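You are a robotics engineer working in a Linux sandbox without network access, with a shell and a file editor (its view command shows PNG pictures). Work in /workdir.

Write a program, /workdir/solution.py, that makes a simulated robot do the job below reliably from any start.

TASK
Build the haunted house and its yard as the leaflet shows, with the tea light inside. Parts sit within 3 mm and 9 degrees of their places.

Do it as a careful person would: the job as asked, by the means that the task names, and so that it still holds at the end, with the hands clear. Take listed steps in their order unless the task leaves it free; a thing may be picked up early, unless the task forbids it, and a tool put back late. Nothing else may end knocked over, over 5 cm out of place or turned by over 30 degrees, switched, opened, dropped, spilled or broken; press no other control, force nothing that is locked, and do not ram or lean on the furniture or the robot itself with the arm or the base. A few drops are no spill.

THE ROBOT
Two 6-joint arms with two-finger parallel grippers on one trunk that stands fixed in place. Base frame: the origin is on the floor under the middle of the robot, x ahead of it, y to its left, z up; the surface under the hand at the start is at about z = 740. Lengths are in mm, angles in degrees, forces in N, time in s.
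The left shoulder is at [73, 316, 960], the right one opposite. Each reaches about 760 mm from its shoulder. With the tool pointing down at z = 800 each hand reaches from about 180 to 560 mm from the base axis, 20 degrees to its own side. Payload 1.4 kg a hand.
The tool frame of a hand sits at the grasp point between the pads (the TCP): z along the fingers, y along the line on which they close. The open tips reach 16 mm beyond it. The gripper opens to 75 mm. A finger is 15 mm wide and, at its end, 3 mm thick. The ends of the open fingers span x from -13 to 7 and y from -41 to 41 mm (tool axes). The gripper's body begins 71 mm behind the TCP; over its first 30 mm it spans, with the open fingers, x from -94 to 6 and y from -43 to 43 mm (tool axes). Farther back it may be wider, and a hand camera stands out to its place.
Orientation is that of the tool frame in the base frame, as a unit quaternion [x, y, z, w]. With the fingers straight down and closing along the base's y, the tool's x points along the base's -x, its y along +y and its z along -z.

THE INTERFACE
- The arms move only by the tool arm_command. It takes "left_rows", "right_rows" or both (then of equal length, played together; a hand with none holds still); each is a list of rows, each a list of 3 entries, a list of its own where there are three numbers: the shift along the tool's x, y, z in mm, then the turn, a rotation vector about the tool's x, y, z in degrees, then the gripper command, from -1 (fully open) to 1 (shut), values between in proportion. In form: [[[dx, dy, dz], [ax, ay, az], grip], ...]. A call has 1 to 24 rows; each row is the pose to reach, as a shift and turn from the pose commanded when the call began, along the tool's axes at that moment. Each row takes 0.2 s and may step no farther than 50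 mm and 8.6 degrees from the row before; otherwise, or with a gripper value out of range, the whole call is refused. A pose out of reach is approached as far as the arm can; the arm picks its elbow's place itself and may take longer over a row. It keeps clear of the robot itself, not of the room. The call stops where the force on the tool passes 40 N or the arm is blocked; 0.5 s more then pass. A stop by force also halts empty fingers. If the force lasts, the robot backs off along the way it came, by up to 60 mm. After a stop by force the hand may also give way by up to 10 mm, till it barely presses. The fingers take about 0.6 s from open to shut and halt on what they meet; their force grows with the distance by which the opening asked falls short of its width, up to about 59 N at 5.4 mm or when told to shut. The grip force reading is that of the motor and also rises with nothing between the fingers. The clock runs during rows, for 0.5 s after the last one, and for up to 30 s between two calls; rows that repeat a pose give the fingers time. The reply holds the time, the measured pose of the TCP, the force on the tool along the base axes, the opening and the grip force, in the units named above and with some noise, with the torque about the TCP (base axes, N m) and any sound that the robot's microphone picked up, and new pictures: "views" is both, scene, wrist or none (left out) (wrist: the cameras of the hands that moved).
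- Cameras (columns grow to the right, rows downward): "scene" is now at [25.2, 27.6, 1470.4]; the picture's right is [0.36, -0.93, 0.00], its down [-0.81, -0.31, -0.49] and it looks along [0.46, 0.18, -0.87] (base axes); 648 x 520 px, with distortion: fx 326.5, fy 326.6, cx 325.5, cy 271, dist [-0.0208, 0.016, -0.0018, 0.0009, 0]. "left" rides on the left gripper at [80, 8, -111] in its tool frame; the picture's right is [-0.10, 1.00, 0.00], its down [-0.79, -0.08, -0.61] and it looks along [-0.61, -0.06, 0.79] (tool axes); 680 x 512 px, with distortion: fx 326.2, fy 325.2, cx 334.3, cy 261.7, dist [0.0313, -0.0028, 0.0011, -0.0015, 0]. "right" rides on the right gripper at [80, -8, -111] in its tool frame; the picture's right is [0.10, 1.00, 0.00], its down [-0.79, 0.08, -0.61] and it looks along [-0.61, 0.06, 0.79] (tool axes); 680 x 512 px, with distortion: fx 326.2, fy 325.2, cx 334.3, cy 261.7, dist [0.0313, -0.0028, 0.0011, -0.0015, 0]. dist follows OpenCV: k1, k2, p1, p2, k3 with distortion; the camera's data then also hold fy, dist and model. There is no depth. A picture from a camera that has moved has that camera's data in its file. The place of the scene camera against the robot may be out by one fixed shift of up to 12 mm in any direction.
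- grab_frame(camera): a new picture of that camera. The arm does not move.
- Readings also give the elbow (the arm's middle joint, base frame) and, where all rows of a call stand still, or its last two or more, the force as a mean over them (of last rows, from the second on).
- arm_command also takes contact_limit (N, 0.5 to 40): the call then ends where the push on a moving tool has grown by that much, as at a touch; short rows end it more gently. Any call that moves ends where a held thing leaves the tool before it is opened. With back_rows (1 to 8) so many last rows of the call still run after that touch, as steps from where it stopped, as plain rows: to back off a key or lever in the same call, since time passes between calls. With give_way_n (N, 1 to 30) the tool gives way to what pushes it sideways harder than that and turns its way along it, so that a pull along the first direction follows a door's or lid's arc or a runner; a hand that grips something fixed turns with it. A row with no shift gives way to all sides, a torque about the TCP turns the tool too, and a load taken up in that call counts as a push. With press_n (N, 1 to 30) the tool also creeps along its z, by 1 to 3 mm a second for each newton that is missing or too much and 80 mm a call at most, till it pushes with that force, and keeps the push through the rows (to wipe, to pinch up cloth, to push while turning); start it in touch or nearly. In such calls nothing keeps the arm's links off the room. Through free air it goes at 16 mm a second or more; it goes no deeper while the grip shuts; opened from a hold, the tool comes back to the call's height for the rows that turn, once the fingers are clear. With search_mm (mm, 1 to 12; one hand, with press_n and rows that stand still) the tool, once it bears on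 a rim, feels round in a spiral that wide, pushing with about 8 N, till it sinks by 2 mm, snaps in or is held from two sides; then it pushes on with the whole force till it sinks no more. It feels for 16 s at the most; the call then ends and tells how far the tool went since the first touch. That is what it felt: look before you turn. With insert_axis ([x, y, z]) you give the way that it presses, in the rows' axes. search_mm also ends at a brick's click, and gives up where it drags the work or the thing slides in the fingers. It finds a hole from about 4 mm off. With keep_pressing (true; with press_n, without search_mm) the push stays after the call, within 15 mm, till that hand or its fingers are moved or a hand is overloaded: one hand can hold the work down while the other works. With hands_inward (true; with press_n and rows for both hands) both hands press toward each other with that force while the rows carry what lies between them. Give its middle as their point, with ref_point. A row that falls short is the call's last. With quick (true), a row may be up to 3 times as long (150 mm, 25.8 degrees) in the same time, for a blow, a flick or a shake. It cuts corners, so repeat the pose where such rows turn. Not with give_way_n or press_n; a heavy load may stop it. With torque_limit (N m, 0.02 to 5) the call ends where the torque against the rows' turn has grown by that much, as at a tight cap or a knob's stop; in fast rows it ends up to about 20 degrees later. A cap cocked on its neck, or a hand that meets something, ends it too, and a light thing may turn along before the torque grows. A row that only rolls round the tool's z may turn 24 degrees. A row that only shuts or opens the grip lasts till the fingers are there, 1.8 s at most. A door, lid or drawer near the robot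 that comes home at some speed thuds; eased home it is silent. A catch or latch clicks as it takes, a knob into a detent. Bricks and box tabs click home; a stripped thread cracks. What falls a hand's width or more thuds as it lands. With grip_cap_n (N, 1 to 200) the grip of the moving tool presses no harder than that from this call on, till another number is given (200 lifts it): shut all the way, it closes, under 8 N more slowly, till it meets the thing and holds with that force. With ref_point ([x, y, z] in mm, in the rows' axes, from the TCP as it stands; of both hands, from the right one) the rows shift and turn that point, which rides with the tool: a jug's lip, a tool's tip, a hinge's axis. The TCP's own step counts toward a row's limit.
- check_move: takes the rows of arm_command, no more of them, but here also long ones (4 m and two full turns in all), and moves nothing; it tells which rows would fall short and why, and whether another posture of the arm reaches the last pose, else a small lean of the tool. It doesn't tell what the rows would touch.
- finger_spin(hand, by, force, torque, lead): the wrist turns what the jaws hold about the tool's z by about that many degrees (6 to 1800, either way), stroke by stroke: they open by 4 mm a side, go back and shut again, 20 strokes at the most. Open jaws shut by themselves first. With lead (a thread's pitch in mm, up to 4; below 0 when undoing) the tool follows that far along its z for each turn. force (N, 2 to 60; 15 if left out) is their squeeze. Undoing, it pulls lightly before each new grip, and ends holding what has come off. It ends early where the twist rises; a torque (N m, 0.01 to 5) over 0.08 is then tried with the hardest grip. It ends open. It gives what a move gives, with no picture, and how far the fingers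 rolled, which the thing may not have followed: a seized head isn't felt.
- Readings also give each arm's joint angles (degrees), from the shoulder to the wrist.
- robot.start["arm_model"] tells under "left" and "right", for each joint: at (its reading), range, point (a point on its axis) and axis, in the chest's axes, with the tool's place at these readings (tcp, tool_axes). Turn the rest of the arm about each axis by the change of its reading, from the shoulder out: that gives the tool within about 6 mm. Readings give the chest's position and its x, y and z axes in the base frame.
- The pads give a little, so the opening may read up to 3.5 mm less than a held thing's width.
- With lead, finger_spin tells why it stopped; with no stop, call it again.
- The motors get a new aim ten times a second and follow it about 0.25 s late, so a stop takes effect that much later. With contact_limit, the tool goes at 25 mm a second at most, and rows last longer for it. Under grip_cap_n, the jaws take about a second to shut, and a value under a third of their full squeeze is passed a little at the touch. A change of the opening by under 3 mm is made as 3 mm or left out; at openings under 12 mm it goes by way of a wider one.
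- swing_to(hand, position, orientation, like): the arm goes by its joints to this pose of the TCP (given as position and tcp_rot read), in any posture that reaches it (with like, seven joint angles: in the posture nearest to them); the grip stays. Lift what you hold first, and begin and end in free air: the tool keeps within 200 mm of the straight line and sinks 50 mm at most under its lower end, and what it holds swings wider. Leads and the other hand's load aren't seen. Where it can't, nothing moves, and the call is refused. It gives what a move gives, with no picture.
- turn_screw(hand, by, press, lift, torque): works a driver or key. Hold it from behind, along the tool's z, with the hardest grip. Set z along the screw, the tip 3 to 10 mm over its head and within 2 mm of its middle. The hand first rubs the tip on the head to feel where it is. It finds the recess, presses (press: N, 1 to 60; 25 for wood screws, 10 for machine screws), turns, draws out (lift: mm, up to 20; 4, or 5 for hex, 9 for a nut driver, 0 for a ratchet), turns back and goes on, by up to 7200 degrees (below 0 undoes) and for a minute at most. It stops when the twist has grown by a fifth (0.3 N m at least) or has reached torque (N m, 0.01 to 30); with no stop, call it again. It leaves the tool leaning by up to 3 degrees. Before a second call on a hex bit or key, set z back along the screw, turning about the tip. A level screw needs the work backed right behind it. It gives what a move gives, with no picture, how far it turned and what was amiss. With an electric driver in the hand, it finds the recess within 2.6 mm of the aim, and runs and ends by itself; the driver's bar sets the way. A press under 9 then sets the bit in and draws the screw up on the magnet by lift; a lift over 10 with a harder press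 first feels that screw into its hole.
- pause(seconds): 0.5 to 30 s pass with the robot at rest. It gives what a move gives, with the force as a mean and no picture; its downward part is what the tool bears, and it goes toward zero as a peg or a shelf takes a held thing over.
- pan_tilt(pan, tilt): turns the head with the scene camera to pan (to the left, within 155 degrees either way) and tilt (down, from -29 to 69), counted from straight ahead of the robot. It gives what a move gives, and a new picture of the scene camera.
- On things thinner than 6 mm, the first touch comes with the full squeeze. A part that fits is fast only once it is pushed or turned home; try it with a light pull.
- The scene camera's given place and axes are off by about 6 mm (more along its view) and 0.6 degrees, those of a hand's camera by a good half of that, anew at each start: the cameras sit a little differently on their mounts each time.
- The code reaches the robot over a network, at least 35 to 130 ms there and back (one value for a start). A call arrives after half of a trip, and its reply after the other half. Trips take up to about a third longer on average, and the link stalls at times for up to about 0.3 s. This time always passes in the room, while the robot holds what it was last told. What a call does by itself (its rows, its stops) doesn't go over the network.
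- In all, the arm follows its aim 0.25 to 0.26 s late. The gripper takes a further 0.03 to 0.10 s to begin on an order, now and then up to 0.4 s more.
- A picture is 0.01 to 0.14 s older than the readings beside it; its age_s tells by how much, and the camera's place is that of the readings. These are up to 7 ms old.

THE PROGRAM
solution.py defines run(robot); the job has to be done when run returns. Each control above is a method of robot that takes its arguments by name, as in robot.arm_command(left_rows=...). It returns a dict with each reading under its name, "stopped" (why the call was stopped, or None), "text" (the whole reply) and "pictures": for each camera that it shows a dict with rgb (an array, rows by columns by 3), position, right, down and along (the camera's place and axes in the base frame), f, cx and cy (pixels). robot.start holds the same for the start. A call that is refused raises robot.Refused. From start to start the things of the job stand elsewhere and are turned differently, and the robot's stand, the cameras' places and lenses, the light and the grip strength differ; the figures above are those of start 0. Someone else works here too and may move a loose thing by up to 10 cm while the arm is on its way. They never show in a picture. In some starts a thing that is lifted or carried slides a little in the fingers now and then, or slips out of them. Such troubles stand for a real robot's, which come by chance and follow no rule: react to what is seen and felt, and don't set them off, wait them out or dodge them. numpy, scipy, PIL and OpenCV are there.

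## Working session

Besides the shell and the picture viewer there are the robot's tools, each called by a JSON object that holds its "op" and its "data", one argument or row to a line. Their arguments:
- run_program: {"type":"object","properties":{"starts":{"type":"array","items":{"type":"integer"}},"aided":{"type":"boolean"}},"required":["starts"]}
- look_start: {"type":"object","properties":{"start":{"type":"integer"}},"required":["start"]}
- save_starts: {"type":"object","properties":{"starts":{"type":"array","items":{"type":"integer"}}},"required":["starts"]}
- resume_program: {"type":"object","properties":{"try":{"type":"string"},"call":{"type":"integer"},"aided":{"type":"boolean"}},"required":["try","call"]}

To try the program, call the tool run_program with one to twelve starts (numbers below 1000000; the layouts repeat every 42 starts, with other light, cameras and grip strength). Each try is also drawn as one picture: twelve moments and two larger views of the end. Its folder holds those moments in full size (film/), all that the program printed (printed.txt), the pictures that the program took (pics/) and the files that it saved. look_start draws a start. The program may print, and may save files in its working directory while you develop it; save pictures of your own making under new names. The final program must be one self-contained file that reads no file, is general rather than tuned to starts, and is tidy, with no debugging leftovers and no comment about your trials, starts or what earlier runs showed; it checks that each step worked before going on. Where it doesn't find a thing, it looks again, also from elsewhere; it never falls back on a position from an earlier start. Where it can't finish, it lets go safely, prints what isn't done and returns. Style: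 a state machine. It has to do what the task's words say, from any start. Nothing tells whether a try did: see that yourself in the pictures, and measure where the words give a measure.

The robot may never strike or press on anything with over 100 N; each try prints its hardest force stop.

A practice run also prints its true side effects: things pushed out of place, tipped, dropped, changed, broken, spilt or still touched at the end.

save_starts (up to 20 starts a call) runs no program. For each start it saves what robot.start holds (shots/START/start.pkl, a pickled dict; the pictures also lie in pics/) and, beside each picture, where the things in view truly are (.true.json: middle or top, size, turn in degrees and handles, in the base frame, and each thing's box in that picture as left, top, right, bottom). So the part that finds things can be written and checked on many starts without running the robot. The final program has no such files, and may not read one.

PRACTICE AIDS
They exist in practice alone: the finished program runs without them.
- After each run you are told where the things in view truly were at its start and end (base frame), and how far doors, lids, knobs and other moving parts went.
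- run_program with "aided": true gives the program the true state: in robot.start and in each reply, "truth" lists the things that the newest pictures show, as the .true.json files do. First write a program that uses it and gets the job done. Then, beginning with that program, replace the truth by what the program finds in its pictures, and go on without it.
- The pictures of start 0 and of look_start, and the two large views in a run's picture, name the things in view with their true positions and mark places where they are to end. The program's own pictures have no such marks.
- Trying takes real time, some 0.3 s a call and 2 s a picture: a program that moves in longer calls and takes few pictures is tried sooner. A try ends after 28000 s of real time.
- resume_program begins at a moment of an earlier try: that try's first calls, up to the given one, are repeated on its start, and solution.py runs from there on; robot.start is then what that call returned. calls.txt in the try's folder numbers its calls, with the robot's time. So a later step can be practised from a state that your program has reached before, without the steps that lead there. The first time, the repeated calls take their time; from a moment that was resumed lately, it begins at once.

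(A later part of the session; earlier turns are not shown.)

```bash
cd /workdir/dev; cat src/60_planning.py
```

```text
# --------------------------------------------------------------------------
# Planning: which hand takes a piece, how, and whether it is set down on the way
# --------------------------------------------------------------------------

BACK_OFF, HOVER = 32.0, 13.0  # from a grasp along the fingers; over a joint
TAKING_GAP, LEAVING_GAP = 17.0, 9.5  # how much wider than the piece the jaws open
STOP_COST, SLIDE_COST, FLIP_COST, MARGINAL, NO_WAY = 5.0, 4.0, 4.0, 25.0, 75.0
RACK_SHIFTS = [(x, y) for x in (-39, -22, 22, 39) for y in (-15, 0, 15)] + [(-32, 28), (-32, -28)]  # it stays near its place
LATER = 0.93  # what a step's cost counts for, against the step before it
OUTLIERS = block((-94, 6), (-46, 46), (-66,)) + block((95,), (-22, 22), (-105,)) + block((-80, -8), (-36, 36), (-170,))
LAY_BYS = [Spot(board, flat(x, y, 0, yaw), "flat", 0) for board, places in (
    ("base", [(55, -62, 90), (0, -62, 90), (-55, -62, 90), (72, -50, 0), (72, 45, 0)]),
    ("right rack", [(x, y, yaw) for y, yaw in ((-62, 0), (-45, 90)) for x in (-75, -38, 0, 38, 75)])) for x, y, yaw in places]


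class NoWay(Trouble):
    """A piece cannot be moved as the boards now lie."""


def strain(margin, least, ample):
    """Cost of a small margin: nothing if it is ample, infinite below the least."""
    return np.where(margin < least, np.inf, 4 * np.clip((ample - margin) / (ample - least), 0, 1)**2)


def jaw_gap(grasp, taking):
    return min(grasp.width + (TAKING_GAP if taking else LEAVING_GAP), FULL_OPENING)


class Station:
    """One hand with one piece at one pose: what each grasp costs there.

    Each grasp may be used in a few manners: when taking, with the plate leaning by its play in the slot;
    when leaving, hooked in from either side.
    """

    def __init__(self, room, name, hand, spot, pose, taking):
        self.room, self.name, self.hand, self.spot, self.pose, self.taking = room, name, hand, spot, pose, taking
        self.grasps, self.board = GRASPS[kind_of(name)], room.poses.get(spot.board, np.eye(4))
        if taking:
            self.manners = (0.0, 2.5, -2.5) if spot.joint == "slot" else (0.0,)
        else:
            self.manners = (0,) if spot.joint in ("lap", "flat") else (1, -1)
        self.tightness = np.full((len(self.grasps), len(self.manners)), np.nan)

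    @cached_property
    def tools(self):
        """Tool poses in the room, by grasp, manner and moment."""
        grips, mouth, tools = np.array([grasp.pose for grasp in self.grasps]), shift(z=self.spot.stroke), []
        for manner in self.manners:
            seat = self.board @ self.pose @ turn(0, manner * self.taking)
            moments = [seat @ grips, seat @ grips @ shift(z=-BACK_OFF), seat @ mouth @ shift(z=HOVER) @ grips]
            if manner and not self.taking:
                edge, draw, lean = hooking(self.spot.joint, manner)
                moments += [seat @ mouth @ leaning(edge, lean, offset) @ grips
                            for offset in ((0, 0, -2), (0, -3 * draw, HOVER))]
            tools.append(np.stack(moments, 1))
        return np.stack(tools, 1)

    def reach_after(self, move):
        """Cost of the reach, by grasp and manner, if the board were moved so."""
        postures = self.room.belief.postures(self.hand, move @ self.tools)
        least = slack(postures).min(2)
        from_trunk = box_distance(apply(forward(self.hand, np.nan_to_num(postures)), OUTLIERS), ROBOT_BOXES[0]).min((2, 3))
        return (strain(least, 0.3 if self.taking else 1.3, 9.0) + MARGINAL * (least < 2) + strain(from_trunk, 9, 26)
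                + np.abs(self.manners) * self.taking * 0.6)

    @cached_property
    def reach(self):
        return self.reach_after(np.eye(4))

    def costs(self, move=None):
        """Cost of each grasp in its best manner; too low for those not yet measured."""
        reach = self.reach if move is None else self.reach_after(move)
        return (reach + np.where(np.isnan(self.tightness), 0, self.tightness)).min(1)

    def measure(self, index):
        """Work out how much room a grasp leaves round the hand and the arm."""
        if np.isnan(self.tightness[index, 0]):
            tools = self.tools[index]
            least = self.room.emptied().clearance(self.hand, tools.reshape(-1, 4, 4), jaw_gap(self.grasps[index], self.taking),
                                                  [self.name], alone=True).reshape(len(tools), -1).min(1)
            self.tightness[index] = strain(least, 0.4, 1.5) if self.spot.joint == "recess" else strain(least, 2.0, 9.0)

    def manner(self, index, failed=()):
        self.measure(index)
        return self.manners[(self.reach[index] + self.tightness[index] + 6 * np.isin(self.manners, failed)).argmin()]


@dataclass
class Hop:
    """A piece is taken at one station and left at another."""
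    cost: float
    index: int  # of the grasp
    start: Station
    end: Station


def best_hop(pairs, bar=NO_WAY, tried=()):
    """The cheapest hop between pairs of stations, each pair with an extra cost; rather not a grasp already tried."""
    def totals(start, end, extra):
        habit = [grasp.cost + 2.0 * tried.count((start.hand, i)) for i, grasp in enumerate(start.grasps)]
        return start.costs() + end.costs() + extra + habit

    pairs = [pair for pair in pairs if pair[0].hand == pair[1].hand and np.isfinite(pair[0].costs()).any()]
    table = np.array([totals(*pair) for pair in pairs] or [[np.inf]])
    while table.min() < bar:
        row, index = np.unravel_index(table.argmin(), table.shape)
        start, end, extra = pairs[row]
        end.measure(index)
        if np.isfinite(end.costs()[index]):
            start.measure(index)
        cost = totals(start, end, extra)[index]
        if cost <= table[row, index]:
            return Hop(cost, index, start, end)
        table[row, index] = cost
    return None


class Ways:
    """The ways to take a piece to its place: directly, or by setting it down once where it can be held anew."""

    def __init__(self, room, spots, name):
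        self.room, self.spots, self.name, source = room, spots, name, spots[name]
        source = replace(source, place=inv(room.poses.get(source.board, np.eye(4))) @ room.poses[name])
        self.source = self.stations(source, source.place, True)
        self.goal = [station for pose in poses_at(LEAFLET[name], name) for station in self.stations(LEAFLET[name], pose, False)]

    def stations(self, spot, pose, taking):
        return [Station(self.room, self.name, hand, spot, pose, taking) for hand in SIDE]

    def to_goal(self, starts):
        """A plate keeps the face that it showed in its rack to the front, if that comes cheap."""
        return [(start, end, FLIP_COST * (self.name not in LOOSE and end.pose[:3, 0] @ end.spot.place[:3, 0] < 0))
                for start in starts for end in self.goal]

    def stops(self):
        """Free spots where the piece can be set down for a while, those that both hands reach well first."""
        room, name = self.room, self.name
        taken = [spot for other, spot in self.spots.items() if other != name]
        spots = LAY_BYS if name in LOOSE else [
            spot for owner, spot in [*LEAFLET.items(), *STOCK.items()]
            if spot.joint == "slot" and spot is not LEAFLET[name] and spot not in taken and half_foot(owner) >= half_foot(name)
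            and (spot.board == "base" or owner == name or name not in TOP_HEAVY)]
        for spot in sorted(spots, key=lambda spot: norm((room.poses[spot.board] @ spot.place)[:2, 3] - (330, 0))):
            for pose in poses_at(spot, name):
                skin = apply(room.poses[spot.board] @ pose, SKINS[kind_of(name)]) + (0, 0, 4)
                if room.distances(skin, [name, spot.board]).min() > 3:
                    yield spot, pose

    def by_stop(self, tried=(), bar=NO_WAY, onward=True):
        """The best hop to a stop. A thing that is to stay there a while is rather not left on the base."""
        best = None
        for spot, pose in self.stops():
            extra = STOP_COST * (4 if spot.board == "base" and not onward else 1)
            first = best_hop(itertools.product(self.source, self.stations(spot, pose, False), [extra]), bar, tried)
            rest = first and onward and best_hop(self.to_goal(self.stations(spot, pose, True)), bar - first.cost)
            if rest or first and not onward:
                best = replace(first, cost=first.cost + (rest.cost if rest else 0))
                bar = best.cost - 1
                if bar < STOP_COST + 2.5:
                    break
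        return best

    def best(self, tried=()):
        """The first hop of the best way, with the cost of the whole way; None if there is none."""
        direct = best_hop(self.to_goal(self.source), tried=tried)
        if direct and direct.cost < STOP_COST + 3 or not (self.served(self.source) and self.served(self.goal)):
            return direct
        return self.by_stop(tried, direct.cost - 1 if direct else NO_WAY) or direct

    @staticmethod
    def served(stations, bar=NO_WAY):
        """Whether any grasp will do at one end of the way."""
        return best_hop(((station, station, 0) for station in stations), 2 * bar) is not None

    def estimate(self, moves):
        """A quick and hopeful guess of the cost, if some boards were moved."""
        def by_hand(stations):
            costs = [station.costs(moves.get(station.spot.board)) for station in stations]
            return np.reshape(costs, (-1, len(SIDE), len(costs[0]))).min(0)

        habit = np.array([grasp.cost for grasp in self.source[0].grasps])
        source, goal = by_hand(self.source) + habit, by_hand(self.goal)
        return min((source + goal).min(), STOP_COST + 2 + min(source.min(), NO_WAY) + min((goal + habit).min(), NO_WAY))


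def footprint(name, pose):
    box = SHAPES[kind_of(name)][0].box
    return apply(pose, block(box[:, 0], box[:, 1], (0,)))[[0, 2, 3, 1], :2]


def apart(a, b):
    """The widest gap between two convex outlines along one of their sides' normals; negative if they overlap."""
    normals = unit(np.vstack([np.roll(outline, 1, 0) - outline for outline in (a, b)])) @ [[0, 1], [-1, 0]]
    a, b = a @ normals.T, b @ normals.T
    return np.maximum(a.min(0) - b.max(0), b.min(0) - a.max(0)).max()


@dataclass
class Slide:
    """A board is drawn over the table to a new pose."""
    cost: float
    board: str
    goal: np.ndarray


class Planner:
    def __init__(self, belief, spots):
        self.belief, self.spots, self.slid, self.homes = belief, spots, Counter(), {}

    def lying(self):
        """The loose things that are neither built in nor in a hand."""
        return [name for name in LOOSE if self.belief.things[name].parent is None and self.belief.pose(name)[2, 3] > 0]

    def next_hop(self, name, tried, aside=False):
        ways = Ways(Room(self.belief), self.spots, name)
        hop = ways.by_stop(tried, onward=False) if aside else ways.best(tried)
        if hop is None:
            raise NoWay(f"no way to move the {name}")
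        return hop

    def end_for(self, hop, misfits):
        """Where a held piece goes, and in which manner.

        As planned if that is still free, in reach and has not failed twice; else to its place or to a stop.
        """
        ways, hand = Ways(Room(self.belief), self.spots, hop.end.name), hop.end.hand
        stops = (station for spot, pose in ways.stops() for station in ways.stations(spot, pose, False))
        blocked = self.in_the_way(ways.name) and LEAFLET[ways.name]
        for end in itertools.chain(ways.stations(hop.end.spot, hop.end.pose, False), ways.goal, stops):
            failed = [manner for spot, manner in misfits if spot is end.spot]
            if end.hand == hand and len(failed) < 2 and end.spot is not blocked:
                end.measure(hop.index)
                if np.isfinite(end.costs()[hop.index]):
                    return end, end.manner(hop.index, failed)
        return hop.end, hop.end.manner(hop.index)

    def in_the_way(self, name):
        """A loose thing that lies where this piece is to go, or None."""
        room = Room(self.belief)
        skin = apply(room.poses["base"] @ LEAFLET[name].place, SKINS[kind_of(name)])
        for other in (other for other in self.lying() if other != name):
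            if room.distances(skin + (0, 0, 15), [thing for thing in room.poses if thing != other]).min() < 8:
                return other
        return None

    def all_ways(self, room, todo):
        """The ways for the pieces still to do, each in the room as it will be at its turn."""
        spots, ways = self.spots, []
        for name in todo:
            ways.append(Ways(room, spots, name))
            room, spots = room.with_poses({name: room.poses["base"] @ LEAFLET[name].place}), spots | {name: LEAFLET[name]}
        return ways

    def passing(self, board, goal):
        """A board's outlines on its way to a pose."""
        return [footprint(board, pose) for pose in ramp(self.belief.pose(board), goal, 3)]

    def swept(self, slide):
        """The loose things that a sliding board would meet. Those laid on it, or level on a rack, ride along."""
        riders = [name for name in Room(self.belief).lying_on(slide.board) if self.spots[name].board == slide.board
                  or slide.board in RACKS and tilt_of(self.belief.pose(name)) < 6]
        return [name for name in self.lying() if name not in riders and min(
            apart(outline, footprint(name, self.belief.pose(name))) for outline in self.passing(slide.board, slide.goal)) < 6]

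    def slides(self, board, origin, shifts, turns, front):
        """The slides on which a board neither meets another nor leaves the table; a rack keeps the base's way free."""
        here, slides = self.belief.pose(board), []
        others = [footprint(name, self.belief.pose(name)) for name in BOARDS if name != board]
        if board in RACKS and not self.slid["base"]:
            others += [footprint("base", shift(x) @ self.belief.pose("base")) for x in (-90, -180)]
        least = [min(6.0, apart(footprint(board, here), other)) - 0.1 for other in others]
        for (x, y), yaw in itertools.product(shifts, turns):
            goal = flat(origin[0, 3] + x, origin[1, 3] + y, TOP, heading(origin) + yaw)
            slide = Slide(SLIDE_COST * (1 + 3 * self.slid[board]), board, goal)
            if goal[0, 3] > front + 50 and all(apart(outline, other) > room for outline in self.passing(board, goal)
                                               for other, room in zip(others, least)):
                overhang, (distance, angle) = max(0.0, front + 110 - goal[0, 3]), gap(here, goal)
                slide.cost += STOP_COST * len(self.swept(slide)) + distance / 60 + angle / 20 + overhang / 15
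                slides.append(slide)
        return slides

    def handle(self, slide):
        """The best way to hold a board all along a slide: by itself or by a plate that stands in it."""
        room, best = Room(self.belief), None
        rooms = room, room.moved(slide.board, slide.goal)
        handles = [name for name in self.belief.children(slide.board) if self.spots[name].joint == "slot" and name not in TOP_HEAVY]
        if slide.board == "base" and self.spots["tea light"] is not LEAFLET["tea light"]:
            handles = ["base"]
        for name in handles:
            spot = Spot(slide.board, inv(room.poses[slide.board]) @ room.poses[name], "flat", 0)
            pairs = [(*(Station(each, name, hand, spot, spot.place, True) for each in rooms), norm(spot.place[:2, 3]) / 60)
                     for hand in SIDE]
            best = best_hop(pairs, best.cost if best else NO_WAY) or best
        return best

    def best_slide(self, slides, ways, costs, todo):
        """The slide that makes the rest of the job cheapest, its next steps above all; None if the board is best left."""
        weights = LATER ** np.arange(len(todo))
        room, best, bar, hardest = Room(self.belief), None, weights @ costs, np.argsort(-weights * costs)
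        guesses = [slide.cost + sum(weights[i] * ways[i].estimate({slide.board: slide.goal @ inv(room.poses[slide.board])})
                                    for i in hardest[:7]) for slide in slides]
        judged = []
        for slide in (slides[i] for i in np.argsort(guesses)):
            if len(judged) == (3 if bar < NO_WAY / 2 else 8):
                break
            if any(gap(slide.goal, goal)[0] + 1.5 * gap(slide.goal, goal)[1] < 38 for goal in judged):
                continue
            if self.handle(slide):
                judged.append(slide.goal)
                total, after = slide.cost, self.all_ways(room.moved(slide.board, slide.goal), todo)
                for i in hardest:
                    total += weights[i] * self.cost(after[i]) if total < bar else 0
                if total < bar:
                    best, bar = slide, total
        return best

    def cost(self, ways):
        hop = ways.best()
        return hop.cost if hop else NO_WAY * (3 - ways.served(ways.source) - ways.served(ways.goal))

    def rack_slide(self, todo, front):
        """A slide that brings a piece from the edge of the arms' reach well into it, or None."""
        room = Room(self.belief)
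        ways = self.all_ways(room, todo)
        for rack in (rack for rack in RACKS if self.slid[rack] < 3):
            on_rack = self.belief.children(rack) + room.lying_on(rack)
            if any(way.name in on_rack and not way.served(way.source, MARGINAL) for way in ways):
                slides = self.slides(rack, self.homes.setdefault(rack, room.poses[rack]), RACK_SHIFTS, range(-14, 15, 7), front)
                slide = self.best_slide(slides, ways, [self.cost(way) for way in ways], todo)
                if slide:
                    return slide
        return None

    def base_slide(self, todo, front):
        """A slide of the base that is worth while, or None."""
        ways = self.all_ways(Room(self.belief), todo)
        costs = [self.cost(way) for way in ways]
        if self.slid["base"] > 3 or max(costs) < 12 + 10 * self.slid["base"]:
            return None
        shifts = itertools.product(range(60, -220, -30), range(-60, 61, 20))
        return self.best_slide(self.slides("base", self.belief.pose("base"), shifts, range(-20, 21, 10), front), ways, costs, todo)
```

```bash
cd /workdir/dev; cat src/65_finding.py src/28_kit.py
```

```text
# --------------------------------------------------------------------------
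# Finding the things
# --------------------------------------------------------------------------

TABLE = np.array([(200, -560), (700, 600)])
NOWHERE = shift(z=-500)
IN_SLOT = [0.5, 0.2, 0.2, 0.5, 0.2, 0.2]
LOOSE_IN_PLACE = np.array([1.5, 1.5, 2.5, 3, 2.5, 2])
BOARD_MOVES, LOOSE_MOVES = [8, 8, 0, 0, 0, 4], [6, 6, 2, 3, 3, 7]


@dataclass
class Search:
    """How a thing is sought in a picture from afar."""
    side: tuple  # the range of y where it is sought first
    yaws: range
    candidates: int
    spread: list
    alike: tuple = (np.eye(4),)  # poses in which it looks much the same


RACK_YAWS, ROOF_ALIKE = range(-114, -65, 6), (np.eye(4), flat(9, 0, 0, 180))
SEARCHES = {
    "base": Search((-200, 300), range(0, 360, 8), 2, [8, 8, 0.1, 0.05, 0.05, 4], tuple(turn(2, [0, 90, 180, 270]))),
    "left rack": Search((100, 560), RACK_YAWS, 3, [8, 8, 0.1, 0.05, 0.05, 4]),
    "right rack": Search((-480, 0), RACK_YAWS, 3, [8, 8, 0.1, 0.05, 0.05, 4]),
    "left roof board": Search((-480, 100), range(0, 180, 12), 4, [5, 5, 3, 4, 4, 7], ROOF_ALIKE),
    "right roof board": Search((-480, 100), range(0, 180, 12), 4, [5, 5, 3, 4, 4, 7], ROOF_ALIKE),
    "tea light": Search((-520, 100), range(1), 6, [4, 4, 5, 6, 6, 0]),
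}


class Missing(Trouble):
    """A thing is not where it was."""

    def __init__(self, name):
        super().__init__(f"the {name} is not where it was")
        self.name = name


class Finder:
    def __init__(self, robot, belief, arms, eyes):
        self.robot, self.belief, self.arms, self.eyes = robot, belief, arms, eyes
        for name in SEARCHES:
            belief.put(name, None, NOWHERE, [0] * 6)
        for name, spot in STOCK.items():
            belief.put(name, spot.board, spot.place, IN_SLOT)
        belief.keep_out = [(np.eye(4), np.array([(200, -900, 0), (1200, 900, 885.0)]))]
        self.behind, self.front = None, None
        self.misses = {name: [] for name in SEARCHES}  # where close looks have lately failed to show a thing

    def search(self, picture, name, widely):
        """Seek a thing in one picture: near where it last was, or else on its side of the table."""
        def trust(pose):
            return 0.65 ** sum(norm(miss - pose[:2, 3]) < 35 for miss in misses)

        search, last, misses = SEARCHES[name], self.belief.pose(name), self.misses[name]
        area, yaws = np.c_[TABLE[:, 0], search.side], search.yaws
        if widely or len(misses) % 3 == 2:
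            area, yaws = TABLE, range(0, 360, yaws.step) if len(yaws) > 1 else yaws
        elif last[2, 3] > 0:
            area = last[:2, 3] + [[-130], [130]]
            yaws = heading(last) + np.arange(-42, 43, 6) if name in RACKS else yaws
        if name in LOOSE:  # not among the drawings on the leaflet, which stands behind the boards
            farthest = max(TABLE[:, 0].mean(), *(self.belief.pose(board)[0, 3] for board in BOARDS))
            area = np.minimum(area, (farthest + 125, np.inf))
        poses = self.eyes.likely_poses(picture, name, area, TOP - 4 * (name == "tea light"), yaws,
                                       search.candidates + len(misses), 40)
        others = np.array([self.belief.pose(other)[:3, 3] for other in LOOSE if other != name])
        poses = [pose @ alike for pose in poses for alike in search.alike
                 if name in BOARDS or norm(others - pose[:3, 3]).min() > 45]
        return self.eyes.choose(picture, name, poses, search.spread, trust=trust)

    def overviews(self):
        """Pictures of the whole table: from the head with the arms out of its way, then from elsewhere."""
        self.arms.park_both()
        yield self.eyes.take("scene")
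        for pan in (0, -25, 25):
            yield Picture("scene", self.robot.pan_tilt(pan=pan, tilt=58)["pictures"]["scene"])
        for hand in SIDE:
            self.arms.park(hand, np.array([15, 0, 80, 80, 90, 0.0]))
            yield self.eyes.take(hand)
            self.arms.park(hand)

    def survey(self, names):
        """Find things from afar; gives those that were not found."""
        for attempt, picture in enumerate(self.overviews()):
            for name in (name for name in BOARDS if name not in names):
                self.eyes.find(picture, name, BOARD_MOVES)
            names = [name for name in names if not self.search(picture, name, attempt > 0)]
            if not names:
                break
        if not set(names) & set(BOARDS):
            self.fence_in()
        return names

    def fence_in(self):
        """Keep the arms high wherever other things may stand: behind the boards and beside the kit."""
        corners = {name: footprint(name, self.belief.pose(name)) for name in SEARCHES if self.belief.pose(name)[2, 3] > 0}
        if self.behind is None:
            x = np.mean([self.belief.pose(rack)[0, 3] for rack in RACKS])
            self.front = min(corners[rack][:, 0].min() for rack in RACKS)
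            foot = max(x + 185, corners["base"][:, 0].max() + 35)
            self.behind = [(self.belief.pose("left rack"), np.array([(-200, 170, -50), (170, 500, 115.0)])),
                           (shift(foot, 0, TABLE_Z) @ turn(1, 25), np.array([(0, -1200, 0), (600, 1200, 330.0)]))]
        across = np.concatenate(list(corners.values()))[:, 1]
        self.belief.keep_out = self.behind + [(np.eye(4), np.array([(200, low, 0), (1200, high, 860.0)])) for low, high in (
            (across.max() + 120, 1200), (-1200, across.min() - 120))]

    def view(self, hand, views):
        """Take a picture from the first of some tool poses that the hand can get to."""
        for tool in views[:5]:
            try:
                self.arms.go(hand, tool)
                return self.eyes.take(hand)
            except NoRoute:
                continue
        return None

    def boards_in(self, picture, without=None):
        return {name: self.eyes.find(picture, name, BOARD_MOVES, without=without) for name in BOARDS}

    def calibrate(self, hand, wanted=4):
        """Learn an arm's errors from pictures of its fingers and of the base in unlike postures."""
        used, good = [self.belief.arms[hand].joints], 0
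        for _ in range(wanted + 3):
            tools, _, postures = self.eyes.viewpoints(hand, self.belief.pose("base")[:3, 3], (250, 340), elevations=(42, 90))
            unlike = np.min([norm((postures - q) * (0.5, 1, 1, 1, 1, 0.5)) for q in used], 0)
            tools = tools[np.argsort(abs(unlike - 60) + norm(postures - used[-1]) / 8)[:100]]
            picture = self.view(hand, tools[Room(self.belief).clearance(hand, tools, alone=True, rough=True) > 27])
            if picture is None:
                continue
            used.append(self.belief.arms[hand].joints)
            if good < 2:
                self.eyes.fingers(picture)
            good += bool(self.boards_in(picture)["base"])
            if good == wanted:
                return
        raise Missing("base")

    def strayed(self, names):
        """Those of some loose things that the head's camera should see where they were, and does not."""
        picture, before = self.eyes.take("scene"), self.belief.P.copy()
        for name in names:
            self.belief.loosen(name, [2, 2, 1, 0, 0, 2])
        fits = {name: self.eyes.thing(picture, name) for name in names}
        self.belief.P = before
        return {name for name, fit in fits.items() if fit is not None and fit.share < 0.45}

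    def close_views(self, name, count, distances=(170, 250), elevations=(45, 90)):
        """Pictures of a thing from nearby, by the nearer hand first."""
        middle = apply(self.belief.pose(name), SKINS[kind_of(name)]).mean(0)
        for hand in sorted(SIDE, key=lambda hand: -SIDE[hand] * middle[1]):
            for _ in range(count):
                picture = self.view(hand, self.eyes.best_views(hand, middle, [name], distances, elevations, alone=True))
                if picture is not None:
                    yield picture

    def examine(self, name):
        """A close look at a loose thing, which may lie either way round, and aslant on a board's edge."""
        search, last = SEARCHES[name], self.belief.pose(name)
        level = [flat(*last[:2, 3], TOP + 0.5, heading(last)) @ alike for alike in search.alike]
        aslant = [pose @ shift(z=10) @ turn(2, way) @ turn(0, 20) @ turn(2, -way) @ shift(z=-10)
                  for pose in level for way in range(0, 360, 60)]
        lower = [shift(z=-BOARD) @ pose for pose in level]
        for picture in self.close_views(name, 2):
            self.boards_in(picture)
            spread = np.multiply(search.spread, (1, 1, 1.5, 1.2, 1.2, 1))
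            fit = (self.eyes.choose(picture, name, level, spread, 0.75)
                   or self.eyes.choose(picture, name, level + lower + aslant, spread, 0.6))
            if fit:
                pose = self.belief.pose(name)
                support = min((TABLE_Z, TOP), key=lambda z: abs(z - pose[2, 3]))
                if tilt_of(pose) < 6 and abs(pose[2, 3] - support) < 5:
                    self.belief.put(name, None, flat(*pose[:2, 3], support, heading(pose)), np.multiply(spread, 0.3))
                    self.eyes.find(picture, name)
                self.misses[name].clear()
                return
        self.misses[name].append(last[:2, 3])
        raise Missing(name)

    def offset(self, picture, name):
        """How far a piece is seen from the place it was put in, as distance and angle; None if the picture cannot tell."""
        belief = self.belief
        if not self.eyes.find(picture, belief.things[name].parent, BOARD_MOVES, without=name):
            return None
        before = belief.x.copy(), belief.P.copy()
        belief.loosen(name, LOOSE_IN_PLACE * (1, 1, 1, 1, 1, name != "tea light"))
        fit = self.eyes.find(picture, name)
        middle = shift(*SKINS[kind_of(name)].mean(0))
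        offset, doubt = gap(belief.things[name].nominal @ middle, belief.local(name) @ middle), belief.spread(name)[2]
        belief.x, belief.P = before
        if fit:
            return offset if doubt < 1.4 else None
        return None if fit is None or fit.share > 0.35 else (math.inf, math.inf)

    def sits(self, picture, name):
        """Whether a piece is seen in the place it was put in; None if the picture cannot tell."""
        offset = self.offset(picture, name)
        return offset and bool(offset[0] < 2.9 and offset[1] < 6)

    def confirm(self, name, cameras=()):
        """Whether a piece sits where it was put; None if no picture can tell.

        It is looked at from where the hands are and, if need be, from elsewhere.
        """
        against = 0
        for picture in itertools.chain(map(self.eyes.take, cameras), self.close_views(name, 2, (170, 300), (20, 70))):
            sits = self.sits(picture, name)
            if sits:
                self.eyes.find(picture, name)
                return True
            against += sits is not None
            if against > 2:
                break
        return False if against else None

    def displaced(self, names):
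        """Those of the pieces on the base that are seen to be out of their places."""
        verdicts = {name: set() for name in names}
        for picture in self.close_views("base", 1, (230, 320), (30, 60)):
            for name in (name for name in names if True not in verdicts[name]):
                verdicts[name].add(self.sits(picture, name))
        return [name for name in names if verdicts[name] - {None} == {False} and self.confirm(name) is False]
# --------------------------------------------------------------------------
# The leaflet, and how each piece can be held
# --------------------------------------------------------------------------

TOP, RACK_DEPTH, RECESS_DEPTH = TABLE_Z + BOARD, 8.0, 8.0


@dataclass(eq=False)
class Spot:
    """Somewhere for a piece to sit."""
    board: str
    place: np.ndarray  # in the board's frame
    joint: str = "slot"  # or "lap", "pegs", "recess", "flat"
    stroke: float = TAB  # from where the piece first meets its mates to its place
    mates: tuple = ()


def rack_slots(rack, places):
    return {name: Spot(rack, flat(x, y, -RACK_DEPTH, yaw), "slot", RACK_DEPTH) for name, (x, y, yaw) in places.items()}


STOCK = rack_slots("left rack", {
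    "door gable": (-68, 105, 0), "window gable": (68, 105, 0), "forked tree": (-60, 20, 0), "tall tree": (60, 20, 0),
    "left wall": (-68, -55, 0), "right wall": (68, -55, 0), "ridge": (-54.3, -120, 180), "bat": (80, -120, 0),
}) | rack_slots("right rack", {
    "left gravestone": (-105, 30, 0), "ghost": (-35, 30, 0), "right gravestone": (30, 30, 0), "pumpkin": (98, 30, 0),
    "left fence": (-60, 100, 0), "right fence": (60, 100, 0)})

RACKS, WALLS, GABLES = ("left rack", "right rack"), ("left wall", "right wall"), ("window gable", "door gable")
BOARDS, LYING = ("base",) + RACKS, Spot(None, np.eye(4), "flat", 0)
ROOFS = ("left roof board", "right roof board")
LOOSE, TOP_HEAVY = ROOFS + ("tea light",), ("forked tree", "tall tree", "bat")
ON_SLOPE = turn(1, ROOF_SLOPE) @ shift(x=40.3)
LEAFLET = {  # in the order of its steps
    "tea light": Spot("base", flat(*HOUSE, -RECESS_DEPTH, 0), "recess", RECESS_DEPTH),
    "left wall": Spot("base", flat(-77, 42, -TAB, 90)),
    "right wall": Spot("base", flat(7, 42, -TAB, 90)),
    "window gable": Spot("base", flat(-35, 84, -TAB, 0), "lap", 70, WALLS),
    "door gable": Spot("base", flat(-35, 0, -TAB, 0), "lap", 70, WALLS),
    "ridge": Spot("base", flat(-35, 32, 92.2, -90), "lap", 22.8, GABLES),
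    "left roof board": Spot("base", flat(*HOUSE, 118.7, 180) @ ON_SLOPE, "pegs", 7.0, GABLES),
    "right roof board": Spot("base", flat(*HOUSE, 118.7, 0) @ ON_SLOPE, "pegs", 7.0, GABLES),
    "bat": Spot("base", flat(-35, -20, 107.6, 0), "lap", 23.6, ("ridge",)),
    "forked tree": Spot("base", flat(74, 55, -TAB, 0)),
    "tall tree": Spot("base", flat(74, 55, 0, 90), "lap", 57.3, ("forked tree",)),
    "left gravestone": Spot("base", flat(48, -18, -TAB, 0)),
    "right gravestone": Spot("base", flat(92, -18, -TAB, 0)),
    "pumpkin": Spot("base", flat(22, -58, -TAB, 0)),
    "ghost": Spot("base", flat(-85, -52, -TAB, 0)),
    "left fence": Spot("base", flat(-70, -96, -TAB, 0)),
    "right fence": Spot("base", flat(70, -96, -TAB, 0)),
}


def poses_at(spot, name):
    """The poses, in the board's frame, in which a piece sits rightly at a spot."""
    if kind_of(name) == "tea light":
        yaws = range(0, 360, 45)
    else:
        yaws = (0,) if spot is LEAFLET[name] and kind_of(name) in ("ridge", "roof board") else (0, 180)
    return [spot.place @ turn(2, yaw) for yaw in yaws]


def half_foot(name):
    """Half the length of the part of a plate that stands in a slot."""
    outline = SHAPES[kind_of(name)][0].outline
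    return outline[outline[:, 1] < 3, 0].max()


FINGERTIP, PAD = 15.5, 5.0  # beyond the tool's point
PAD_PLACES = {  # where the middle of the pads may lie on each plate, the best first
    "wall": [(0, 56)], "door gable": [(0, 95), (0, 75)], "window gable": [(0, 102), (0, 66)],
    "ridge": [(-10, 24), (10, 24)], "bat": [(-14, 26), (14, 26)], "forked tree": [(0, 48), (0, 56), (0, 36)],
    "tall tree": [(0, 88), (0, 98)], "fence": [(0, 29)], "ghost": [(0, 46), (0, 55), (0, 34)],
    "pumpkin": [(0, 30), (0, 35)], "gravestone": [(0, 31), (0, 38)],
}
EDGE_PLACES = {  # x, z, width
    "gravestone": (0, 27, 27.0), "forked tree": (0, 40, 18.8), "tall tree": (0, 55, 19.0), "ghost": (0, 23, 34.8),
    "ridge": (-35, 59.8, 24.0), "pumpkin": (0, 25, 50.0)}


@dataclass
class Grasp:
    pose: np.ndarray  # of the tool, in the piece's frame
    width: float
    cost: float


def face_grasps(pads):
    return [Grasp(shift(x, 0, z) @ turn(1, tilt) @ turn(2, flip) @ DOWN @ shift(z=-PAD), THICK, (tilt / 45)**2 + 0.2 * rank)
            for rank, (x, z) in enumerate(pads) for tilt in range(-70, 71, 10) for flip in (0, 180)]


def edge_grasps(kind, x, z, width):
    """Grasps of a narrow plate by its two edges, which let the hand lean out of the plate's plane."""
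    grasps = [Grasp(flat(x, 0, z, 90) @ turn(1, tilt) @ turn(2, flip) @ DOWN @ shift(z=-PAD), width, 6 + (tilt / 60)**2)
              for tilt in range(-60, 61, 15) for flip in (0, 180)]
    prism = SHAPES[kind][0]
    return [grasp for grasp in grasps
            if prism.distance(apply(inv(prism.frame) @ grasp.pose, hand_skin("left", width + 9))).min() > 2]


def side_grasps(x, y, lowest, sides, tilts):
    """Grasps of an upright block by its sides (closing direction: width), with the fingers above a level."""
    grasps = []
    for (yaw, width), tilt, flip in itertools.product(sides.items(), tilts, (0, 180)):
        pose = turn(1, tilt) @ turn(2, flip) @ DOWN @ shift(z=3 - FINGERTIP)
        depth = apply(pose, np.concatenate(FINGER_CUTS))[:, 2].min()
        if depth > -7:
            grasps.append(Grasp(flat(x, y, lowest - depth, yaw) @ pose, width, (tilt / 35)**2))
    return grasps


GRASPS = {kind: face_grasps(pads) for kind, pads in PAD_PLACES.items()}
for kind, place in EDGE_PLACES.items():
    GRASPS[kind] += edge_grasps(kind, *place)
GRASPS["roof board"] = side_grasps(1, 0, THICK + 1.5, {0: 24, 90: 26}, range(-50, 51, 10))
GRASPS["tea light"] = side_grasps(0, 0, RECESS_DEPTH + 0.5, dict.fromkeys(range(0, 180, 30), 38), range(-30, 31, 15))
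GRASPS["base"] = (side_grasps(-84.2, 42, -6.5, {90: 59.6}, range(-50, 51, 10))
                  + side_grasps(-35, 85.7, -6.5, {0: 48.6}, range(-50, 51, 10)))


def hooking(joint, side):
    """How a piece is led into a tight joint: it leans, so that one edge dips in, and is drawn against the far wall.

    Gives that edge in the piece's frame, the way to draw it along y, and the lean.
    """
    edge, draw, lean = {"slot": (2.0, 1, 16.0), "recess": (19.0, 1, 9.0), "pegs": (44.0, -1, 12.0)}[joint]
    return np.array([0, edge * side, 0]), draw * side, -lean * side


def leaning(edge, lean, offset):
    """A piece's pose, relative to its upright pose at the joint's mouth, when it leans about an edge."""
    return shift(*(edge + offset)) @ turn(0, lean) @ shift(*-edge)
```

```bash
cd /workdir/dev; cat src/10_geometry.py | sed -n 60,178p; cat harness.py; cat lg | head -60
```

```text
    vector = Rotation.from_matrix(T[..., :3, :3]).as_rotvec(degrees=True)
    return np.concatenate([T[..., :3, 3], vector], -1)


inv = np.linalg.inv


def apply(T, points):
    """Points (n, 3) moved by a pose, or by each of an array of poses."""
    return np.asarray(points, float) @ np.swapaxes(T[..., :3, :3], -1, -2) + T[..., None, :3, 3]


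def norm(v):
    return np.linalg.norm(v, axis=-1)


def unit(v):
    return v / np.maximum(norm(v), 1e-9)[..., None]


def gap(A, B):
    """Distance and angle between two poses."""
    d = untwist(inv(A) @ B)
    return norm(d[..., :3]), norm(d[..., 3:])


def heading(T):
    return math.degrees(math.atan2(T[1, 0], T[0, 0]))


def tilt_of(T):
    return math.degrees(math.acos(min(1.0, T[2, 2])))


def flat(x, y, z, yaw):
    return shift(x, y, z) @ turn(2, yaw)


# --------------------------------------------------------------------------
# The robot
# --------------------------------------------------------------------------

SIDE = {"left": 1.0, "right": -1.0}
OTHER = {"left": "right", "right": "left"}
SHOULDER = np.array([60.0, 300.0, 960.0])
SHOULDER_OUT, UPPER_ARM, FOREARM, ELBOW_OUT, WRIST = 20.0, 264.0, 245.0, 60.0, 73.7
HAND = np.array([44.1, 0.0, 166.5])
JOINT_RANGE = np.array([[-148, 173], [-88, 118], [2, 175], [-88, 88], [2, 178], [-118, 118.0]])
FULL_OPENING = 75.0
DOWN = turn(1, 180)


def links(hand, q):
    """Frames of the six joints and of the tool, for one posture or rows of them."""
    s, q = SIDE[hand], np.asarray(q, float)
    steps = (shift(*SHOULDER * (1, s, 1)) @ turn(2, -s * q[..., 0]),
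             shift(x=SHOULDER_OUT) @ turn(1, q[..., 1]),
             shift(z=UPPER_ARM) @ turn(1, q[..., 2]),
             shift(-ELBOW_OUT, 0, FOREARM) @ turn(1, q[..., 3]),
             shift(z=WRIST) @ turn(0, s * (90 - q[..., 4])),
             turn(2, -s * q[..., 5]),
             shift(*HAND))
    frames = [steps[0]]
    for step in steps[1:]:
        frames.append(frames[-1] @ step)
    return frames


def forward(hand, q):
    return links(hand, q)[-1]


def backward(hand, T):
    """Joint angles for a tool pose or an array of them; NaN where it is too far."""
    s = SIDE[hand]
    wrist = T[..., :3, 3] - T[..., :3, 0] * HAND[0] - T[..., :3, 2] * HAND[2] - SHOULDER * (1, s, 1)
    azimuth = np.arctan2(wrist[..., 1], wrist[..., 0])
    cos, sin = np.cos(azimuth), np.sin(azimuth)
    sideways = cos[..., None] * T[..., 1, :3] - sin[..., None] * T[..., 0, :3]
    pitch = np.arctan2(cos * T[..., 0, 2] + sin * T[..., 1, 2], T[..., 2, 2]) % (2 * math.pi)
    lean, roll = np.arcsin(np.clip(-sideways[..., 2], -1, 1)), np.arctan2(sideways[..., 0], sideways[..., 1])
    out = np.hypot(wrist[..., 0], wrist[..., 1]) - SHOULDER_OUT - WRIST * np.sin(pitch)
    up = wrist[..., 2] - WRIST * np.cos(pitch)
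    fore = math.hypot(FOREARM, ELBOW_OUT)
    cosine = (out**2 + up**2 - UPPER_ARM**2 - fore**2) / (2 * UPPER_ARM * fore)
    bend = np.arccos(np.where(abs(cosine) <= 1, cosine, np.nan))
    shoulder = np.arctan2(out, up) - np.arctan2(fore * np.sin(bend), UPPER_ARM + fore * cosine)
    elbow = bend + math.atan2(ELBOW_OUT, FOREARM)
    return np.degrees(np.stack([-s * azimuth, shoulder, elbow, pitch - shoulder - elbow, math.pi / 2 - s * lean, -s * roll], -1))


def drawn_in(hand, T, distance):
    """A tool pose, shifted toward the shoulder."""
    return shift(*distance * unit(SHOULDER * (1, SIDE[hand], 1) - apply(T, [-HAND])[0])) @ T


def posture_of(hand, T):
    """Joint angles for a pose that the arm has taken, even at its very limit."""
    return next(q for q in (backward(hand, drawn_in(hand, T, short)) for short in range(0, 200, 2)) if not np.isnan(q).any())


def slack(q):
    """Degrees left to the nearest joint stop, or half the millimetres to a stretched arm; negative out of reach."""
    room = np.minimum(q - JOINT_RANGE[:, 0], JOINT_RANGE[:, 1] - q).min(-1)
    bend = q[..., 2] - math.degrees(math.atan2(ELBOW_OUT, FOREARM))
    return np.nan_to_num(np.minimum(room, (0.0196 * bend * abs(bend) - 1) / 2), nan=-90.0)


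def hand_weight_torques(hand, q):
    """About the four joints that the hand's weight bends."""
    frames = links(hand, q)
    middle = apply(frames[-1], [(-35, 0, -110)])[..., 0, :]
    axes = [frames[j][..., :3, 1] for j in (1, 2, 3)] + [-SIDE[hand] * frames[4][..., :3, 0]]
    return np.stack([(axis * np.cross(middle - frames[j + 1][..., :3, 3], (0, 0, -0.012))).sum(-1)
                     for j, axis in enumerate(axes)], -1)


def camera_mount(hand):
    return shift(80.4, 7.9 * SIDE[hand], -111.3) @ turn(2, 90 + 5.6 * SIDE[hand]) @ turn(0, -37.76)
"""development only: counts calls, logs fits and steps, saves checkpoints"""
import os; os.environ['OMP_NUM_THREADS']='1'; os.environ['OPENBLAS_NUM_THREADS']='1'
from load import *
import traceback, functools, resource
cv2.setNumThreads(1)
LOG=[None]; NOW=[0.0,0]
def log(*a):
    if LOG[0] is None: LOG[0]=open('log.txt','a',buffering=1)
    print(f'{NOW[0]:6.1f} #{NOW[1]}',*a,file=LOG[0])
core.print=lambda *a:(log('PRINT',*a),print(f'{NOW[0]:.0f}',*a))
def r1(v): return '['+' '.join(f'{x:.1f}' for x in v)+']'
class Counted:
    def __init__(s,robot,n=0): s._r=robot; s.n=n; s.start=robot.start; s.Refused=robot.Refused; s.last=robot.start; s.log=[]; s.seen={}; s.note(robot.start)
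    def note(s,r):
        for x in r.get('truth') or []:
            key=(x['name'],*x['centre'],x.get('yaw'),x.get('tilt'))
            if key not in s.seen and NOW[0]>=0: s.seen[key]=1; log('      TRUTH',x['name'],x['centre'],'yaw',x.get('yaw'),'tilt',x.get('tilt'))
    def __getattr__(s,k):
        f=getattr(s._r,k)
        def g(*a,**kw):
            r=f(*a,**kw); s.n+=1; s.last=r; NOW[:]=r.get('t',NOW[0]),s.n; s.note(r)
            s.log.append((s.n,k,kw,{a:b for a,b in r.items() if a not in('pictures','text')}))
            if r.get('heard'): log('      SOUND',r['heard'])
            return r
        return g
def save(obj,name):
    class P(pickle.Pickler):
        def persistent_id(s,o): return 'robot' if isinstance(o,Counted) else None
    P(open(name,'wb')).dump(obj)
def restore(name,robot):
    class U(pickle.Unpickler):
        def persistent_load(s,p): return robot
    return U(open(name,'rb')).load()
def wrap(cls,name):
    def deco(g):
        f=getattr(cls,name); setattr(cls,name,lambda self,*a,**k:g(f,self,*a,**k))
    return deco
@wrap(Eyes,'take')
def _(f,self,camera):
    p=f(self,camera); p.n=self.robot.n; p.state=(self.belief.x.copy(),); return p
@wrap(Eyes,'thing')
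def _(f,self,picture,name,*a,**k):
    self.label=name
    try: return f(self,picture,name,*a,**k)
    finally: self.label='fingers'
@wrap(Eyes,'match')
def _(f,self,picture,edges,relation,*a,**k):
    T0=relation(self.belief.x); fit=f(self,picture,edges,relation,*a,**k); label=getattr(self,'label','fingers')
    if fit is not None:
        fit.info=(picture,edges,label,untwist(inv(T0)@fit.pose))
        log(f'        ({picture.camera[0]} {label}: sh {fit.share:.2f} am {fit.amount:.0f} su {fit.surprise:.0f} d {r1(fit.info[3])})')
    return fit
@wrap(Eyes,'accept')
def _(f,self,fit):
    if fit is not None:
        picture,edges,label,d=fit.info; n=getattr(picture,'n',NOW[1])
        log(f'      {picture.camera[0]} {label}: {"ok" if fit else "NO"} sh {fit.share:.2f} am {fit.amount:.0f} su {fit.surprise:.0f} d {r1(d)}')
        picture.marks=getattr(picture,'marks',[])+[(picture.project(apply(fit.pose,edges.points)).astype(np.float32),bool(fit),label)]
        pickle.dump((picture.camera,picture.marks),open(f'fit_{n:04d}.pkl','wb'))
    return f(self,fit)
@wrap(Arms,'play')
def _(f,self,hand,aims,**k):
    try: return f(self,hand,aims,**k)
    finally:
        a=self.belief.arms[hand]; F=JOB[0].fitting; who=sys._getframe(2).f_code.co_name+'<'+sys._getframe(3).f_code.co_name
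        extra=''
        if STATE[0] is State.FIT and F.side==hand and F.hand.holds():
            extra='state '+r1(F.state())
            if F.manner: extra+=' edge '+r1(F.leading(F.state()))
        log(f'    {hand[0]} {who} rows {len(aims)} lag {r1(self.aims[hand][:3,3]-a.reading[:3,3])} w {a.opening:.1f} F {r1(self.robot.last.get(hand+'_contact_force',[0]))} {extra}')
@wrap(Fitting,'glance')
def _(f,self):
    s=f(self); who=sys._getframe(2).f_code.co_name
    log(f'  GLANCE {who} {self.name} aim {r1(self.aim)} read {r1(self.leading(self.state()))} seen {r1(self.leading(s))} state {r1(s)}'); return s
@wrap(Fitting,'insert')
def _(f,self):
    t=NOW[0]; r=f(self); log(f'  INSERT {self.name} {self.side} {self.spot.joint} manner {self.manner} {"OK" if r else "FAIL"} {NOW[0]-t:.0f}s'); return r
@wrap(Hand,'draw_out')
def _(f,self,*a):
    r=f(self,*a); log(f'    drawn {self.name} {r}'); return r
@wrap(Finder,'strayed')
def _(f,self,names):
    o=f(self,names); log('    strayed',sorted(o),'of',sorted(names)); return o
@wrap(Finder,'offset')
def _(f,self,picture,name):
    o=f(self,picture,name); log('    offset',name,None if o is None else r1(o)); return o
JOB=[None]; STATE=[None]
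def drive(robot,prepare=None,limit=1e9,resume=None):
    R=Counted(robot); state=State.SURVEY
    if resume: J,state,R.n=restore(resume,R); J.belief.read(robot.start)
    else: J=Job(R)
    JOB[0]=J
    if prepare: state=prepare(J) or state
    try:
        while state is not State.END:
            if state in (State.PLAN,State.ARRANGE,State.CARRY,State.INSPECT): save((J,state,R.n),f'ck_{R.n:04d}.pkl')
            if NOW[0]>limit and state in (State.PLAN,State.RECOVER,State.ARRANGE): state=State.FINISH
            STATE[0]=state; log(state.name,J.current(),f'cpu {time.process_time():.0f}'); new=J.step(state)
            if state in (State.PLAN,State.ARRANGE) and new is State.PICK:
                h=J.hop; log('  hop',h.start.name,h.start.hand,f'grasp {h.index} cost {h.cost:.1f}','to place' if h.end.spot is LEAFLET[h.start.name] else f'to stop {h.end.spot.board} {r1(h.end.spot.place[:2,3])}')
            if state in (State.SURVEY,State.EXAMINE,State.ARRANGE) and J.planner.lying():
                for n in SEARCHES: T=J.belief.pose(n); log('  at',n,r1(T[:3,3]),f'yaw {heading(T):.1f} tilt {tilt_of(T):.1f}')
            state=new
        J.report()
    except Exception:
        log(traceback.format_exc()); print(traceback.format_exc()[-600:])
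    pickle.dump(R.log,open('calls.pkl','wb'))
    log('end rss',resource.getrusage(resource.RUSAGE_SELF).ru_maxrss//1024,'cpu',time.process_time())
#!/usr/bin/env python3
"""lg RUN [a b] [-f fits] [-m moves] [-t truth] [-c cands] [-g regex]"""
import sys,re,glob
A=sys.argv[1:]; g=None
if '-g' in A: i=A.index('-g'); g=A[i+1]; del A[i:i+2]
fl=''.join(a[1:] for a in A if a[0]=='-'); A=[a for a in A if a[0]!='-']
run=sorted(glob.glob(f'/workdir/runs/{A[0]}'))[-1]; a,b=(int(A[1]),int(A[2])) if len(A)>2 else (0,99999)
for l in open(run+'/log.txt'):
    m=re.match(r' *([\d.]+) #(\d+)( +)(.*)',l)
    if not m: print(l.rstrip()); continue
    t,n,ind,s=m.groups(); n=int(n)
    if not a<=n<=b: continue
    if g: 
        if not re.search(g,s): continue
    elif s.startswith('('):
        if 'c' not in fl: continue
    elif s.startswith('TRUTH'):
        if 't' not in fl: continue
    elif re.match(r'. .*: (ok|NO) ',s):
        if 'f' not in fl and ': NO' not in s or 'fingers: ok' in s: continue
    elif re.match(r'[lr] \S+<',s):
        if 'm' not in fl: continue
        s=re.sub(r' rows (\d+)',r'x\1',s)
        if 'F' not in fl: s=re.sub(r' F \[.*?\]','',s)
        if 'l' not in fl: s=re.sub(r' lag \[.*?\]','',s)
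    elif s.startswith('at '):
        if 'a' not in fl: continue
    print(f'{float(t):.0f}#{n}',s.strip()[:170])
```

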